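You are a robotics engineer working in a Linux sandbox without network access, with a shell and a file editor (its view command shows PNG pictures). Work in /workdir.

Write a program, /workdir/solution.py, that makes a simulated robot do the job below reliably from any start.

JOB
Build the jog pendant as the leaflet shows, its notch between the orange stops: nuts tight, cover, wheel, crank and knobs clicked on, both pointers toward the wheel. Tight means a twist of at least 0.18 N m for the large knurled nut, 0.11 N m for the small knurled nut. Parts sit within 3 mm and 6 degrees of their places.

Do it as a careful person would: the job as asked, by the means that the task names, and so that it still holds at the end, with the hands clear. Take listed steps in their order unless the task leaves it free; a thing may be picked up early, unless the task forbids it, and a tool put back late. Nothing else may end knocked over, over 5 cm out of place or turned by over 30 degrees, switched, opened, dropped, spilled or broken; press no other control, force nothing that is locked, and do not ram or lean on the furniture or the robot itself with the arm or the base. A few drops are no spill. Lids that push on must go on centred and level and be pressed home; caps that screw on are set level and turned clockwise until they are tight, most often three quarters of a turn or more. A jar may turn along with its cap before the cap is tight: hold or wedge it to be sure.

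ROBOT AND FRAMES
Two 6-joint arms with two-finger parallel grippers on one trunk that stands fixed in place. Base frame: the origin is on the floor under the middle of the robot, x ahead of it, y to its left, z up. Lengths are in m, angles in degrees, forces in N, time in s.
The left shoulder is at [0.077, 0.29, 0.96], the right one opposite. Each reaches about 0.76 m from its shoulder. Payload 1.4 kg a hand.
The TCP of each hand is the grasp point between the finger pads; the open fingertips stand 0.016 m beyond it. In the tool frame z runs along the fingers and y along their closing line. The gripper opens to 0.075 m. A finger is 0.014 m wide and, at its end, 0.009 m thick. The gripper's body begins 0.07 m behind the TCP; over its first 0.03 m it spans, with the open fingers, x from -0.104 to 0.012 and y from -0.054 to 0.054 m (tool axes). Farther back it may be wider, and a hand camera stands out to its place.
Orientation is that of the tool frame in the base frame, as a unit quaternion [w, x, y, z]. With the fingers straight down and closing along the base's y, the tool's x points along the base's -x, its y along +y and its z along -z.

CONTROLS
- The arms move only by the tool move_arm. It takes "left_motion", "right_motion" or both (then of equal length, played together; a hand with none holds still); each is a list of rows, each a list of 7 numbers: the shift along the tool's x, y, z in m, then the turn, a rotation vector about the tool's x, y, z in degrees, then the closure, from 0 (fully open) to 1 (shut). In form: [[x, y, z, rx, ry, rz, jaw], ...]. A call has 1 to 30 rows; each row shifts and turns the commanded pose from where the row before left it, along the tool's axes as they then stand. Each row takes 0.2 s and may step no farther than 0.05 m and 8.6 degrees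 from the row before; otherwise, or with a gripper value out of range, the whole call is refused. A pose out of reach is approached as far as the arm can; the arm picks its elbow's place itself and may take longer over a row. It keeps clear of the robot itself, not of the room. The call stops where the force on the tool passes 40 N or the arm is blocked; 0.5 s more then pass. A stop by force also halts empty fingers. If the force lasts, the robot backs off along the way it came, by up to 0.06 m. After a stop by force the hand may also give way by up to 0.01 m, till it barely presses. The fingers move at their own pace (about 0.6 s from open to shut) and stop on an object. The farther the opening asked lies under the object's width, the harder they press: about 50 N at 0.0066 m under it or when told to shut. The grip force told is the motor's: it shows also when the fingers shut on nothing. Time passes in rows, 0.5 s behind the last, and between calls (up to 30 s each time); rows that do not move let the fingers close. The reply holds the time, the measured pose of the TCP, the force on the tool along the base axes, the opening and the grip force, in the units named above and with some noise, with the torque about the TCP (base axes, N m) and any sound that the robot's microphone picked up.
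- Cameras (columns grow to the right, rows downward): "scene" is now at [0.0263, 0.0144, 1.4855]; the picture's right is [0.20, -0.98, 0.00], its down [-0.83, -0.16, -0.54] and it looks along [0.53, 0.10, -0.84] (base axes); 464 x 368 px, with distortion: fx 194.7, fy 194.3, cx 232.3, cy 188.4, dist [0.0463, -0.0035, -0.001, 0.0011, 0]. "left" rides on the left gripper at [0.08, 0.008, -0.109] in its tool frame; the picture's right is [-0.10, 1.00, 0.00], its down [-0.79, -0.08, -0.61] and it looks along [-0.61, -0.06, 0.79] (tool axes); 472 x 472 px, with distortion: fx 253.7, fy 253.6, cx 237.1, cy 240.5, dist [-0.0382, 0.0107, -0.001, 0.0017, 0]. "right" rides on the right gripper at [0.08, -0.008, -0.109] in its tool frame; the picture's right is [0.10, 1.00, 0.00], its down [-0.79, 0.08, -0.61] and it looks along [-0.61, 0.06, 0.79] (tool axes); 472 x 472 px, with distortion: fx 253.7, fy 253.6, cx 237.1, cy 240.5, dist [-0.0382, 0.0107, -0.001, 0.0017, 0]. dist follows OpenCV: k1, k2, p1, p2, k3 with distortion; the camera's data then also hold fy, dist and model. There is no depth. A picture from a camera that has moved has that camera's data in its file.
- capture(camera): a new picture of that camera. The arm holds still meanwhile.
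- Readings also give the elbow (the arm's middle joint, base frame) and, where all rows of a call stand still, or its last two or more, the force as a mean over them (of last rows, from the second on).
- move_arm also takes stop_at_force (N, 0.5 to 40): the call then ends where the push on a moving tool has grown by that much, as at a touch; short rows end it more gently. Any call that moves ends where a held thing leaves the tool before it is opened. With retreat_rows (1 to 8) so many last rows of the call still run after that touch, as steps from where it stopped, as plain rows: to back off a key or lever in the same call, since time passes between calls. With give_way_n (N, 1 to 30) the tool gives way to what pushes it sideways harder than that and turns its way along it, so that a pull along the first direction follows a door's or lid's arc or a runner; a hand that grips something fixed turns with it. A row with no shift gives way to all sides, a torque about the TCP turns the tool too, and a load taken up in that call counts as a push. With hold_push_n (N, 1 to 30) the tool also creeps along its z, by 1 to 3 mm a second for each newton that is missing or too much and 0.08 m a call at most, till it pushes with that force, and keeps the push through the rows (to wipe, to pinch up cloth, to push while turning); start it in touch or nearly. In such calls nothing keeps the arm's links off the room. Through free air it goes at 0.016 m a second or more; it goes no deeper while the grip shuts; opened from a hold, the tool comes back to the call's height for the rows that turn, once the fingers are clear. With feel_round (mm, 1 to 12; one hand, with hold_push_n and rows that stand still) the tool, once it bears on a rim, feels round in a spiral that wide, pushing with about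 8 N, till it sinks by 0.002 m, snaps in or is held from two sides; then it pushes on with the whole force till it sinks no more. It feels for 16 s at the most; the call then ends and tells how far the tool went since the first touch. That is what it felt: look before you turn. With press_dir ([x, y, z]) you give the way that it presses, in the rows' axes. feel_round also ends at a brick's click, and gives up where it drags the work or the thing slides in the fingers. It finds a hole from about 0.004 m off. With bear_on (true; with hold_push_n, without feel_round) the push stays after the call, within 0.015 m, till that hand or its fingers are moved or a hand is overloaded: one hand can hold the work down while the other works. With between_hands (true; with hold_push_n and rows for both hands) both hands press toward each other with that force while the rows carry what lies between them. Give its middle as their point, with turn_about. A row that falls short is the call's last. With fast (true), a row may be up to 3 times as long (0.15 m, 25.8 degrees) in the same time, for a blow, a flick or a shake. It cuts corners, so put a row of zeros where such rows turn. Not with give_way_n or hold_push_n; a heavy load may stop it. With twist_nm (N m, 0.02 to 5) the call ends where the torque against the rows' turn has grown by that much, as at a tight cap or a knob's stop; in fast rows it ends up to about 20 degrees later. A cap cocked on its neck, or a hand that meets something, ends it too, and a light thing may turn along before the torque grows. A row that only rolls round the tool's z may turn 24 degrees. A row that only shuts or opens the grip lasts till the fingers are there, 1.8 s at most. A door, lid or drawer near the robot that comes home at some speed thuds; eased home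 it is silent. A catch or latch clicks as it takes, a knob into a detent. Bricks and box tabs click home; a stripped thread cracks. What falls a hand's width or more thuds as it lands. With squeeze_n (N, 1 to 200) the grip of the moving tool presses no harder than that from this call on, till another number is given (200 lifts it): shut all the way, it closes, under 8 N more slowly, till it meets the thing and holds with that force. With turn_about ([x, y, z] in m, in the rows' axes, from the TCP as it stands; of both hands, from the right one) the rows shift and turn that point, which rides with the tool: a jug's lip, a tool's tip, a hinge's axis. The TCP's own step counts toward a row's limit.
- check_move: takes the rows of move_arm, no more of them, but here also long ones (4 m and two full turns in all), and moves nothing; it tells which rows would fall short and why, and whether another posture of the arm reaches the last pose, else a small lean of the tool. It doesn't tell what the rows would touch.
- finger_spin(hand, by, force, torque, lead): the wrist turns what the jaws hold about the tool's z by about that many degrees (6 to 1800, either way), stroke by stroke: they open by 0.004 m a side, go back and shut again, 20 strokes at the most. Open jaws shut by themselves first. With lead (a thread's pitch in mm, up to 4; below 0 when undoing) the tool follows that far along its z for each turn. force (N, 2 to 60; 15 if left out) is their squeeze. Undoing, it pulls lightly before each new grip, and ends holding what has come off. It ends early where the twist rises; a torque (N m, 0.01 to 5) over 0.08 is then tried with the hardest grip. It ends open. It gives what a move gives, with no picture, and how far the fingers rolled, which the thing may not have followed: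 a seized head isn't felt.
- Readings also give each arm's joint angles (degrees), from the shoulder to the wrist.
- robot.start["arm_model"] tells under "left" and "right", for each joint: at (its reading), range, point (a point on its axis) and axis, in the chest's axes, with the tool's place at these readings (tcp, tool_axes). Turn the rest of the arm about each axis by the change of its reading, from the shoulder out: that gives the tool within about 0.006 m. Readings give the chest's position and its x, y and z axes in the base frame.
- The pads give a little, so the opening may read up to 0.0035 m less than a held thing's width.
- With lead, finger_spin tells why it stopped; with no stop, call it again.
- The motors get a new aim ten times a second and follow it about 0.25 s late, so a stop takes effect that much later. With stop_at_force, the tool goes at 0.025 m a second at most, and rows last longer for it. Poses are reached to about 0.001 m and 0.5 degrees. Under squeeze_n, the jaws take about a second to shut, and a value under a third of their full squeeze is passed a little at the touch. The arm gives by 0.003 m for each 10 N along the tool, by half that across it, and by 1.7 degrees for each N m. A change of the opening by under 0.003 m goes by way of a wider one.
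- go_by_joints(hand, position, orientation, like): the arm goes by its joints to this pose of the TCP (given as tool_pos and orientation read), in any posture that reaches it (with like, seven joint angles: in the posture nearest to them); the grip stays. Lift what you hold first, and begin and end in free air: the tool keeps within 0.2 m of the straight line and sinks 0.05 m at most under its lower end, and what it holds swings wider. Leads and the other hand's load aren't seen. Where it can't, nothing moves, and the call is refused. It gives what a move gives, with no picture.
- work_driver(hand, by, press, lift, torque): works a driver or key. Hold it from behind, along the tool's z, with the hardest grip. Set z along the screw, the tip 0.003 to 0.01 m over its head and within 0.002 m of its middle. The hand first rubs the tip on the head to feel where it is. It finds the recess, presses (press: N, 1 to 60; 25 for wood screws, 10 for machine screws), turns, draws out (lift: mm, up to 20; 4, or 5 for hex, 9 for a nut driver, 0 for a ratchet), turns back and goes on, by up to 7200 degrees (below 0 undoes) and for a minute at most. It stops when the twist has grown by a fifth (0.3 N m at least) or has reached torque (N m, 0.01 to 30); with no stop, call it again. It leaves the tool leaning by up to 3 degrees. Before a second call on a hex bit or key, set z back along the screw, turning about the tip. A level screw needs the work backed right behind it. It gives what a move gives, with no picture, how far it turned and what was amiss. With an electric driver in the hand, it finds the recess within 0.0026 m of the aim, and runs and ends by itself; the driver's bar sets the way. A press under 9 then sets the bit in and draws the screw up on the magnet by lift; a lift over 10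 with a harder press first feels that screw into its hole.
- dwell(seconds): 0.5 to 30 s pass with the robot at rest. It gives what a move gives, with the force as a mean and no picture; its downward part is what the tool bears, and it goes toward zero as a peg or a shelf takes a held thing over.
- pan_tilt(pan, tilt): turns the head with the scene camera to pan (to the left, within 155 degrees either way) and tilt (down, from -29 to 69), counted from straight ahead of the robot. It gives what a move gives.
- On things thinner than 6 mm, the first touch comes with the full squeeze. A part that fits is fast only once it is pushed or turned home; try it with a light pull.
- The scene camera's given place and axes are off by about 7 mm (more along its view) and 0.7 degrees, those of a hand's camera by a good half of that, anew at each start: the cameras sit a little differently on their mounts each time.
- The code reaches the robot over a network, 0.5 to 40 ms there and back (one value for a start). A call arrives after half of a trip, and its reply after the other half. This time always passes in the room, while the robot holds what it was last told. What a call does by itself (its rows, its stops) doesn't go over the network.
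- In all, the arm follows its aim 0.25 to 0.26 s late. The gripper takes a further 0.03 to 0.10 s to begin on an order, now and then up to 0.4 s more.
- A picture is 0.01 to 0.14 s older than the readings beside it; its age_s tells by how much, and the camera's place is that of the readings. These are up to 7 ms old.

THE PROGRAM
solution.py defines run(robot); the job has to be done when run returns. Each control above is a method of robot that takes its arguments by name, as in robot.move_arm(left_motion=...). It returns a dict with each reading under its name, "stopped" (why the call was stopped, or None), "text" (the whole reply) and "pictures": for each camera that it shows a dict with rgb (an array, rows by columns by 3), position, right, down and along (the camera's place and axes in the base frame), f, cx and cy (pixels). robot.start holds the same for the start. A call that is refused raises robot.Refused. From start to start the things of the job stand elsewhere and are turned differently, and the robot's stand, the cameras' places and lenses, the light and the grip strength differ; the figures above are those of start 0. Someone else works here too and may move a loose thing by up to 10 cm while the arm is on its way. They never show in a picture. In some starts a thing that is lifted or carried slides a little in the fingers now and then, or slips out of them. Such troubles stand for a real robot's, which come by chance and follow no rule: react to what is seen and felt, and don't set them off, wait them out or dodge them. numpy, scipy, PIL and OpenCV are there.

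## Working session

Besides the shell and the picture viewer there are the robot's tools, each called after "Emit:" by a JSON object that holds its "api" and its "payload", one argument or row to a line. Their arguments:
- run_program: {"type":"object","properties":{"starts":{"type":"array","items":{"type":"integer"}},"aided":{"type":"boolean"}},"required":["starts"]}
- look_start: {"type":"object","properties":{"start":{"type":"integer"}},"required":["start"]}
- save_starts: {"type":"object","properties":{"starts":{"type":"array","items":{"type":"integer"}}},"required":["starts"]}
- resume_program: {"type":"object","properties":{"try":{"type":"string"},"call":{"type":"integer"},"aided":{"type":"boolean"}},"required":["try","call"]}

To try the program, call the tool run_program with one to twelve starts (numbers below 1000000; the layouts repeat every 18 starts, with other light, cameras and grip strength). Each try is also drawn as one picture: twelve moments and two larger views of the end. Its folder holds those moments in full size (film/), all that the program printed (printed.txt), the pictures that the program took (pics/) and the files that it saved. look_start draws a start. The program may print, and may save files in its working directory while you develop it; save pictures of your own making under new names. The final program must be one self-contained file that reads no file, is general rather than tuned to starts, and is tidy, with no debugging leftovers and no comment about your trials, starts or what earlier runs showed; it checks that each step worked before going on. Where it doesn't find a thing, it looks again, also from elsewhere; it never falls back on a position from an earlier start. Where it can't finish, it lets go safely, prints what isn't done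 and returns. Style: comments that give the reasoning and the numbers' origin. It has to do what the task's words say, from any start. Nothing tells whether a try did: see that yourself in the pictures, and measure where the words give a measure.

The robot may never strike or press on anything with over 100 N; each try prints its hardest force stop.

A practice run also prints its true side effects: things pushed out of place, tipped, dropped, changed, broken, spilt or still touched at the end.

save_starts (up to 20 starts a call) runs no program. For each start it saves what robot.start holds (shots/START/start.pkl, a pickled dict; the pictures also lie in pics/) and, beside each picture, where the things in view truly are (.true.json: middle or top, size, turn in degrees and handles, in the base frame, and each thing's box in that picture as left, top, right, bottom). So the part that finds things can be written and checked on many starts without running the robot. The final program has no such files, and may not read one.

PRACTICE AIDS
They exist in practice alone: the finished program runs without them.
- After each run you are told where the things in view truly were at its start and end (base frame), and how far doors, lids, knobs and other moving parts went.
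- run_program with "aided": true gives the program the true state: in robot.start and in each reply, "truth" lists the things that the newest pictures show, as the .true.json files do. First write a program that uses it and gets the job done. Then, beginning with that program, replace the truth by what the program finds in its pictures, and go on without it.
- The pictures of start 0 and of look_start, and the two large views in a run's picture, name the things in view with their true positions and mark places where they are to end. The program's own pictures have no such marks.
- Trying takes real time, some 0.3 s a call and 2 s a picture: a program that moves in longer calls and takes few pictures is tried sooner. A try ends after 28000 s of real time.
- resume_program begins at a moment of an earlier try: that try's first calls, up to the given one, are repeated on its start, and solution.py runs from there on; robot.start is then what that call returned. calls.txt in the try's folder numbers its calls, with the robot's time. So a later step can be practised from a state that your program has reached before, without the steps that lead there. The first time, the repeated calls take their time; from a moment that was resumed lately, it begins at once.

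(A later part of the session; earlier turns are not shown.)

```bash
cd /workdir && wc -l src/*.py && cat build.sh && ls
```

```text
    91 src/a_geom.py
   131 src/b_shape.py
   229 src/c_parts.py
   225 src/d_view.py
   273 src/df_find.py
   328 src/e_arm.py
   242 src/f_bench.py
   113 src/g_plan.py
   456 src/h_job.py
    65 src/z_dev.py
  2153 total
#!/bin/bash
cd /workdir; (cat src/[a-y]*_*.py src/z_dev.py; cat "$@") > solution.py; python3 -m py_compile solution.py
__pycache__
_state.py
build.sh
colours.pkl
cradle_fit.pkl
dev.py
ev
layouts.py
leaf.py
lg
lib0.py
m_board.py
m_board2.py
m_cradle.py
m_cradle2.py
m_cradle3.py
m_cradle4.py
m_finger.py
m_right.py
m_shell.py
m_shell2.py
m_small.py
meas.py
mounts.pkl
mounts2.pkl
parts_data.py
pics
rd.py
rec.py
resume.py
runs
sheet.py
shots
show.py
solution.py
src
start0
sub.py
t.py
t_arm.py
t_arm2.py
t_bias.py
t_collect.py
t_dims.py
t_dither.py
t_find.py
t_job.py
t_lag.py
t_mat.py
t_model.py
t_nut.py
t_ortho.py
t_size.py
t_survey.py
t_tb.py
t_tune.py
t_wall.py
v
vis0.py
```

```bash
cd /workdir && cat src/a_geom.py src/b_shape.py src/c_parts.py
```

```text
import functools
import itertools

import cv2
import numpy as np
from scipy.spatial import ConvexHull, cKDTree
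from scipy.spatial.transform import Rotation

cv2.setNumThreads(1)

# ---------------------------------------------------------------------------
# Poses. Lengths are in mm and angles in degrees; a pose is a 4 x 4 matrix.
# ---------------------------------------------------------------------------

X, Y, Z = np.eye(3)


def vec(*values):
    return np.array(values, float)


def unit(v):
    return v / np.linalg.norm(v, axis=-1, keepdims=True)


def cross(a, b):
    return a[..., [1, 2, 0]] * b[..., [2, 0, 1]] - a[..., [2, 0, 1]] * b[..., [1, 2, 0]]


def rot(rotvec):
    return cv2.Rodrigues(np.radians(np.asarray(rotvec, float)))[0]


def rotvec(R):
    if np.trace(R) < -0.9:      # near half a turn, where the short formula loses the axis
        return Rotation.from_matrix(R).as_rotvec(degrees=True)
    axis = vec(R[2, 1] - R[1, 2], R[0, 2] - R[2, 0], R[1, 0] - R[0, 1])
    sine = np.linalg.norm(axis) + 1e-15
    return axis / sine * np.degrees(np.arctan2(sine, np.trace(R) - 1))


def pose(p=(0, 0, 0), R=None, yaw=0.0):
    T = np.eye(4)
    T[:3, :3] = rot(Z * yaw) if R is None else R
    T[:3, 3] = p
    return T


def inv(T):
    return pose(-T[:3, :3].T @ T[:3, 3], T[:3, :3].T)


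def apply(T, points):
    return np.asarray(points, float) @ T[:3, :3].T + T[:3, 3]


def nudged(T, d):
    """T shifted by d[:3] and turned about its own origin by d[3:]."""
    return pose(T[:3, 3] + d[:3], rot(d[3:]) @ T[:3, :3])


def gap(A, B):
    """The nudge that takes B to A."""
    return np.r_[A[:3, 3] - B[:3, 3], rotvec(A[:3, :3] @ B[:3, :3].T)]


def shifted(T, d):
    return pose(T[:3, 3] + d, T[:3, :3])


def wrap(angle, period=360.0):
    return (angle + period / 2) % period - period / 2


def yaw_of(T):
    return np.degrees(np.arctan2(T[1, 0], T[0, 0]))


def angle_between(a, b):
    return np.degrees(np.arctan2(np.linalg.norm(cross(a, b)), np.dot(a, b)))


def tilt_of(T):
    return angle_between(T[:3, 2], Z)


def swing(a, b):
    """The shortest rotation that takes direction a to b."""
    axis = cross(a, b)
    return rot(axis / (np.linalg.norm(axis) + 1e-12) * angle_between(a, b))


# ---------------------------------------------------------------------------
# Shapes: the edges a camera can see of a thing, and the solids that hide them.
# ---------------------------------------------------------------------------

class Shape:
    STEP = 2.0   # spacing of the points along an edge, 3 to 4 px at the fingertips

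    def __init__(self):
        self.points, self.tangents = np.zeros((0, 3)), np.zeros((0, 3))
        self.rounds = []                 # cones, whose outline depends on the view
        self.planes, self.firsts = np.zeros((0, 4)), []
        self.hulls, self.corners = [], np.zeros((0, 3))
        self.paints = []
        self.round = False               # whether it looks the same at any turn about z

    def _add(self, points, tangents):
        self.points = np.vstack([self.points, points])
        self.tangents = np.vstack([self.tangents, tangents])

    def line(self, a, b):
        a, b = vec(*a), vec(*b)
        n = max(1, int(np.linalg.norm(b - a) / self.STEP - 0.37))
        along = np.linspace(0, 1, n + 2)[1:-1, None]
        self._add(a + along * (b - a), np.tile(unit(b - a), (n, 1)))

    def loop(self, corners):
        for a, b in zip(corners, list(corners[1:]) + [corners[0]]):
            self.line(a, b)

    def rect(self, x0, x1, y0, y1, z):
        self.loop([(x0, y0, z), (x1, y0, z), (x1, y1, z), (x0, y1, z)])

    @staticmethod
    def _around(axis, n):
        u = unit(cross(axis, Y))
        angles = np.linspace(0, 2 * np.pi, n, endpoint=False)[:, None]
        return np.cos(angles) * u + np.sin(angles) * cross(axis, u)

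    def circle(self, centre, radius, axis=Z):
        out = self._around(axis, max(12, int(2 * np.pi * radius / self.STEP)))
        self._add(centre + radius * out, cross(axis, out))

    def solid(self, corners):
        """A convex body that hides what lies behind it."""
        corners = np.asarray(corners, float)
        planes = ConvexHull(corners).equations
        planes = planes[np.unique(planes.round(5), axis=0, return_index=True)[1]]
        self.firsts.append(len(self.planes))
        self.planes = np.vstack([self.planes, planes])
        self.hulls.append(corners)
        self.corners = np.vstack([self.corners, corners])
        self.low, self.high = self.corners.min(axis=0), self.corners.max(axis=0)

    def prism(self, near, far):
        self.solid(list(near) + list(far))
        self.loop(near)
        self.loop(far)
        for a, b in zip(near, far):
            self.line(a, b)

    def box(self, x0, x1, y0, y1, z0, z1, edges=True):
        low, high = ([(x0, y0, z), (x1, y0, z), (x1, y1, z), (x0, y1, z)] for z in (z0, z1))
        if edges:
            self.prism(low, high)
        else:
            self.solid(low + high)

    def cone(self, start, length, r0, r1=None, axis=Z, rims=(True, True)):
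        start, r1 = vec(*start), r0 if r1 is None else r1
        ends = ((start, r0), (start + length * axis, r1))
        self.solid(np.vstack([c + r * self._around(axis, 16) for c, r in ends]))
        self.rounds.append((start, length, r0, r1, axis))
        for (centre, radius), wanted in zip(ends, rims):
            if wanted:
                self.circle(centre, radius, axis)

    def tube(self, start, length, inner, outer):
        start = vec(*start)
        self.rounds.append((start, length, outer, outer, Z))
        for z, radius in itertools.product((0, length), (inner, outer)):
            self.circle(start + Z * z, radius)
        for angle in range(0, 360, 60):     # a little is left out, so that no edge hides itself
            self.solid([start + rot(Z * (angle + a)) @ (r, 0, z) for z in (0, length)
                        for a, r in [(-1, 1.17 * inner), (61, 1.17 * inner)] + [(a, outer) for a in (-1, 20, 40, 61)]])

    def paint(self, colour, xs, ys, zs):
        """A group of spots on the surface (all combinations) that should show this colour."""
        self.paints.append((colour, np.array(list(itertools.product(xs, ys, zs)), float)))

    def paint_round(self, colour, *circles, centre=(0, 0), count=12):
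        """A group of spots on level circles, each given as (radius, height)."""
        self.paints.append((colour, np.vstack([vec(*centre, z) + r * self._around(Z, count) for r, z in circles])))

    def edges_from(self, eye):
        """Edge points and their directions, with the cones' outlines as seen from eye."""
        points, tangents = [self.points], [self.tangents]
        for start, length, r0, r1, axis in self.rounds:
            height = (eye - start) @ axis
            out = eye - start - height * axis
            cos = (r0 + (r1 - r0) * height / length) / (np.linalg.norm(out) + 1e-9)
            if abs(cos) < 0.95:
                n = max(2, int(length / self.STEP * 1.4))
                along = np.linspace(0, 1, n + 2)[1:-1, None]
                out = unit(out)
                beside = np.sqrt(1 - cos ** 2) * cross(axis, out)
                for e in (cos * out + beside, cos * out - beside):
                    a, b = start + r0 * e, start + length * axis + r1 * e
                    points.append(a + along * (b - a))
                    tangents.append(np.tile(unit(b - a), (n, 1)))
        return np.vstack(points), np.vstack(tangents)

    def hides(self, points, eye, grow=-0.08):
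        """Which points are hidden from eye (all in this shape's frame) by its solids."""
        if not self.firsts or not len(points):
            return np.zeros(len(points), bool)
        if (np.minimum(points.min(axis=0), eye) > self.high + 1).any() or \
                (np.maximum(points.max(axis=0), eye) < self.low - 1).any():
            return np.zeros(len(points), bool)
        at_point = points @ self.planes[:, :3].T + self.planes[:, 3] - grow
        slope = self.planes[:, :3] @ eye + self.planes[:, 3] - grow - at_point
        crossing = -at_point / np.where(np.abs(slope) < 1e-9, 1e-9, slope)
        enter = np.maximum.reduceat(np.where(slope <= -1e-9, crossing, 0), self.firsts, axis=1)
        leave = np.minimum.reduceat(np.where(slope > -1e-9, crossing, 1), self.firsts, axis=1)
        return (np.maximum(enter, 0) < np.minimum(leave, 1)).any(axis=1)


    def distance(self, points):
        """Roughly how far the points (in this shape's frame) lie outside its solids; negative inside."""
        heights = points @ self.planes[:, :3].T + self.planes[:, 3]
        return np.maximum.reduceat(heights, self.firsts, axis=1).min(axis=1)

# ---------------------------------------------------------------------------
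# The things on the bench. Each has its origin under its middle and x toward the pendant's wheel end.
# The sizes were measured from close-up pictures, to about 0.2 mm; edges are drawn where their bevels
# make them appear.
# ---------------------------------------------------------------------------

SWITCH_XS, ENCODER_X = (-44.0, -10.0), 46.0     # the three axes, from the shell's middle
BOARD_X, BOARD_TOP = 6.1, 1.6


def cradle_shape():
    def section(inner):
        return [(inner, 13.8), (inner + 7.85, 13.8), (inner + 7.85, 23), (inner + 1.7, 23), (inner, 19.8)]
    s = Shape()
    s.box(-94.8, 94.8, -49.95, 49.95, 3, 13.8)
    for sx, sy in itertools.product((-1, 1), repeat=2):
        s.prism(*[[(sx * x, sy * y, z) for x, z in section(78.7)] for y in (14.1, 28)])
        s.prism(*[[(sx * x, sy * y, z) for y, z in section(29.65)] for x in (50, 74)])
    s.paint("orange", (-69, -62, -55), (-34, 34), [22])
    s.paint("orange", [-83], (-23, -19, 19, 23), [22])
    s.paint("metal", range(-88, 89, 22), (-44, -10, 10, 44), [14])
    return s


def shell_shape():
    s = Shape()
    s.box(-78, 78, -29.05, 29.05, 0.45, 3, edges=False)
    s.rect(-78, 78, -29.05, 29.05, 0.45)
    s.box(75.4, 78, -29.05, 29.05, 0.45, 17.55, edges=False)
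    s.box(-78, -75.4, -29.05, 29.05, 0.45, 7.55, edges=False)
    for side in (-1, 1):
        s.box(-78, 78, side * 26.35, side * 29.05, 0.45, 17.55, edges=False)
        s.box(-78, -75.4, side * 6.6, side * 29.05, 0.45, 17.55, edges=False)
        for x in (-78, 78):
            s.line((x, side * 29.05, 0.45), (x, side * 29.05, 17.55))
    for x, y in ((78, 29.05), (75.4, 26.35)):
        half = [(x, y, 17.55), (-x, y, 17.55), (-x, 6.6, 17.55), (-x, 6.6, 7.55)]
        s.loop(half + [(a, -b, c) for a, b, c in half[::-1]])
    for x in (-54, -30, 3, 66):
        for edge in (x - 2.75, x + 2.75):
            s.line((edge, -26.35, 7), (edge, 26.35, 7))
    for x, y in ((3, 19), (-30, -19)):
        s.cone((x, y, 7), 4.4, 2.17, rims=(True, False))
        s.cone((x, y, 11.4), 3, 2.17, 1, rims=(False, True))
    s.paint("black", range(-66, 67, 22), (-12, 0, 12), [7])
    s.paint("black", range(-75, 76, 15), (-26, 26), [15])
    return s


def board_shape():
    s, top = Shape(), BOARD_TOP
    rim, wall = top + 4.7, top + 3.3        # the seats' rims slope inward
    s.box(-66.25, 66.25, -24.7, 24.7, 0, top, edges=False)
    s.rect(-66.25, 66.25, -24.7, 24.7, top - 0.2)
    s.box(2.45, 13.35, -12.1, 12.1, top, 16.9)
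    for x in vec(*SWITCH_XS) - BOARD_X:
        for half, z in ((12.8, rim), (12.8, top), (10.4, wall), (10.4, top)):
            s.rect(x - half, x + half, -half, half, z)
        for side in (-1, 1):
            s.box(x - 12.7, x + 12.7, side * 10.55, side * 12.7, top, wall, edges=False)
            s.box(x + side * 10.55, x + side * 12.7, -12.7, 12.7, top, wall, edges=False)
    x = ENCODER_X - BOARD_X
    for radius, z in ((21.3, rim), (21.3, top), (18.7, wall), (18.7, top)):
        s.circle(vec(x, 0, z), radius)
    for angle in range(0, 360, 45):
        s.solid([rot(Z * a) @ (r, 0, z) + x * X
                 for a in (angle, angle + 45) for r in (20.2, 21.7) for z in (top, wall)])
    for x, y in itertools.product(-59.3 + 7.52 * vec(0, 1, 2, 5, 6), (-18.6, 18.6)):      # solder pads
        s.rect(x - 1, x + 1, y - 2.2, y + 2.2, top + 0.2)
    s.paint("green", (-62, -41, -28, -8, 8, 18, 61), (-21.5, 21.5), [top])
    s.paint("green", (32, 40, 48), (-8, 8), [top])
    s.paint("pale", (5.5, 10.5), (-8, 0, 8), [17])
    return s


def add_spindle(s, bottom, radius, shoulder):
    """A threaded bushing with a chamfered shoulder, and the 6 mm shaft that stands 10 mm out of it."""
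    s.cone((0, 0, bottom), shoulder - 1.5 - bottom, radius, rims=(True, False))
    s.cone((0, 0, shoulder - 1.5), 1.5, radius, radius - 0.9, rims=(False, True))
    s.cone((0, 0, shoulder), 9.3, 3, rims=(False, False))
    s.cone((0, 0, shoulder + 9.3), 0.8, 3, 1.7, rims=(False, True))


def switch_shape():
    s = Shape()
    s.box(-9.8, 9.8, -9.8, 9.8, 0.4, 17.6)
    add_spindle(s, 17.6, 4.9, 29.7)
    s.paint("navy", (-7.5, 7.5), (-7.5, 7.5), [17.6])
    s.paint_round("navy", (9.8, 5), (9.8, 12), count=4)
    return s


def encoder_shape():
    s = Shape()
    s.cone((0, 0, 0.6), 17.2, 17.8)
    add_spindle(s, 17.8, 7, 36.1)
    s.paint_round("mirror", (11, 17.8), (15, 17.8))
    return s


def gland_shape():
    s = Shape()
    s.box(-5.9, 5.9, -9.4, 9.4, 0.3, 12.8)
    s.box(5.9, 10.5, -5.8, 5.8, 2, 11.9)
    s.box(10.5, 13.7, -9.4, 9.4, 0.3, 12.3)
    s.cone((-5.9, 0, 6.6), 16.2, 5.7, 4.15, axis=-X)
    s.paint("slate", (-3.5, 3.5, 11.5), (-6.5, 0, 6.5), [12.8])
    s.paint("slate", (-10, -14, -18), [0], [11.8])
    return s


def cover_shape():
    s = Shape()
    s.box(-78, 78, -29.05, 29.05, 0.3, 12.7)
    for x, radius in zip((*SWITCH_XS, ENCODER_X), (5.3, 5.3, 7.3)):
        s.circle(vec(x, 0, 12.7), radius)
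    s.paint("black", (-72, -58, -27, 8, 26, 58, 72), (-23, -10, 10, 23), [12.7])
    return s


def washer_shape(radius, hole, bottom, height, colour):
    s = Shape()
    s.tube((0, 0, bottom), height - bottom, hole, radius)
    s.paint_round(colour, *[(hole + share * (radius - hole), height) for share in (0.35, 0.65)])
    return s


def wheel_shape():
    s = Shape()
    s.cone((0, 0, 0.3), 11.55, 22.95, rims=(True, False))
    s.cone((0, 0, 11.85), 1.85, 22.95, 21.65)
    for radius in (4.8, 2.6):
        s.circle(vec(0, -15, 13.7), radius)
    s.paint("black", (-16, -9, 9, 16), (-8, 0, 8), [13.7])
    s.paint_round("brass", (3.7, 13.7), centre=(0, -15), count=8)
    return s


def knob_shape():
    s = Shape()
    s.cone((0, 0, 0.2), 14.1, 9.65)
    s.cone((0, 0, 14.3), 1.5, 9.65, 8.05, rims=(False, True))
    arrow = [(-2, 2.2, 15.8), (8, 0, 15.8), (-2, -2.2, 15.8)]
    for _ in range(3):      # drawn thrice: it alone tells where the knob points
        s.loop(arrow)
    s.paint("blue", (-3.5, 0, 3.5), (-5.5, 5.5), [15.8])
    s.paint("blue", [-5.5], (-2, 2), [15.8])
    s.paint("pale", (-0.5, 1, 2.5), [0], [15.8])
    return s


def crank_shape():
    s = Shape()
    s.cone((0, 0, 0), 7.4, 2.2, rims=(False, False))
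    s.cone((0, 0, 7.4), 17.1, 5.3, 6, rims=(True, False))
    s.cone((0, 0, 24.5), 1.8, 6, 4.2)
    s.paint_round("red", (5.5, 12), (5.9, 20), (2.5, 26.9), count=8)
    return s


def rest_shape():
    s = Shape()
    s.box(-60, 60, -33, 33, 0, 3)
    for x in (-47.7, 47.7):
        s.box(x - 3.8, x + 3.8, -33, 33, 3, 15.6)
    s.paint("grey", range(-30, 31, 15), (-27, -9, 9, 27), [3])
    s.paint("grey", (-47.7, 47.7), (-27, -9, 9, 27), [15.6])
    return s


def peg_shape():
    s = Shape()
    for bottom, top, radius in ((0, 3.5, 20), (3.5, 11.5, 12.8), (11.5, 16.3, 6.25)):
        s.cone((0, 0, bottom), top - bottom, radius)
    s.paint_round("grey", (17, 3.5), (10, 11.5), (3, 16.3), count=8)
    return s


def block_shape():
    s = Shape()
    s.box(-19.9, 19.9, -19.9, 19.9, 0.3, 13.8)
    s.circle(vec(0, 0, 13.8), 3)
    s.paint("grey", (-16, -6, 6, 16), (-16, -6, 6, 16), [13.8])
    return s


class Kind:
    """A kind of thing.

    turn: the smallest turn about z after which it looks the same (0 if round).
    grips: each the place of the fingertips, the width between them, and the yaws of the tool that suit.
    """

    def __init__(self, name, shape, turn, grips=(), count=1):
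        self.name, self.shape, self.turn, self.grips, self.count = name, shape, turn, grips, count
        shape.round = turn == 0
        shape.corners[shape.corners[:, 2] < 1.2, 2] = 0     # below the bevels
        self.height = shape.corners[:, 2].max()
        self.radius = np.linalg.norm(shape.corners[:, :2], axis=1).max()
        self.middle = Z * self.height / 2
        self.envelope = ConvexHull(shape.corners).equations
        self.skin = np.vstack([shape.points[::2], shape.corners[ConvexHull(shape.corners).vertices]])
        self.stances, self.may_lean = [pose()], False


ACROSS, ALONG, ALL_ROUND = (0, 180), (90, 270), range(0, 360, 15)
CRADLE = Kind("cradle", cradle_shape(), 360)
SHELL = Kind("back shell", shell_shape(), 360, [((x, 0, 5), 57.7, ACROSS) for x in (0, -22, 22)])
BOARD = Kind("circuit board", board_shape(), 360, [((7.9, 0, 6), 23.8, ACROSS), ((7.9, 0, 9), 10.8, ALONG)])
SWITCH = Kind("rotary switch", switch_shape(), 90, [((0, 0, 8), 19.8, ACROSS + ALONG)], count=2)
ENCODER = Kind("encoder", encoder_shape(), 0, [((0, 0, 8), 35, ALL_ROUND)])
GLAND = Kind("cable gland", gland_shape(), 360, [((-2, 0, 6), 18.8, ACROSS)])
COVER = Kind("front cover", cover_shape(), 360, [((x, 0, 2), 57.8, ACROSS) for x in (0, -22, 22)])
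RING = Kind("scale ring", washer_shape(26.95, 7.9, 1.1, 5, "metal"), 0, [((0, 0, 0.3), 54.8, ALL_ROUND)])
SMALL_NUT = Kind("small nut", washer_shape(11.2, 5.55, 0.2, 7.65, "metal"), 0, [((0, 0, 0.3), 22.3, ALL_ROUND)], count=2)
LARGE_NUT = Kind("large nut", washer_shape(12.9, 7.35, 0.9, 7.8, "brass"), 0, [((0, 0, 0.3), 25.1, ALL_ROUND)])
WHEEL = Kind("hand wheel", wheel_shape(), 360, [((0, 0, 0.3), 45.6, ALL_ROUND)])
KNOB = Kind("knob", knob_shape(), 360, [((0, 0, 3), 19.8, ALL_ROUND)], count=2)
CRANK = Kind("crank", crank_shape(), 0, [((0, 0, 13), 12, ALL_ROUND)])
REST = Kind("board rest", rest_shape(), 180)
PEG = Kind("ring peg", peg_shape(), 0)
BLOCK = Kind("crank block", block_shape(), 90)
LOOSE_KINDS = [SHELL, BOARD, SWITCH, ENCODER, GLAND, COVER, RING, SMALL_NUT, LARGE_NUT, WHEEL, KNOB, CRANK,
               REST, PEG, BLOCK]
BOARD.may_lean = RING.may_lean = LARGE_NUT.may_lean = True
BOARD.stances.append(pose(Z * 12))
RING.stances.append(pose(Z * 12))
CRANK.stances.append(pose((-13, 0, 4.8), rot(Y * 86.5)))
```

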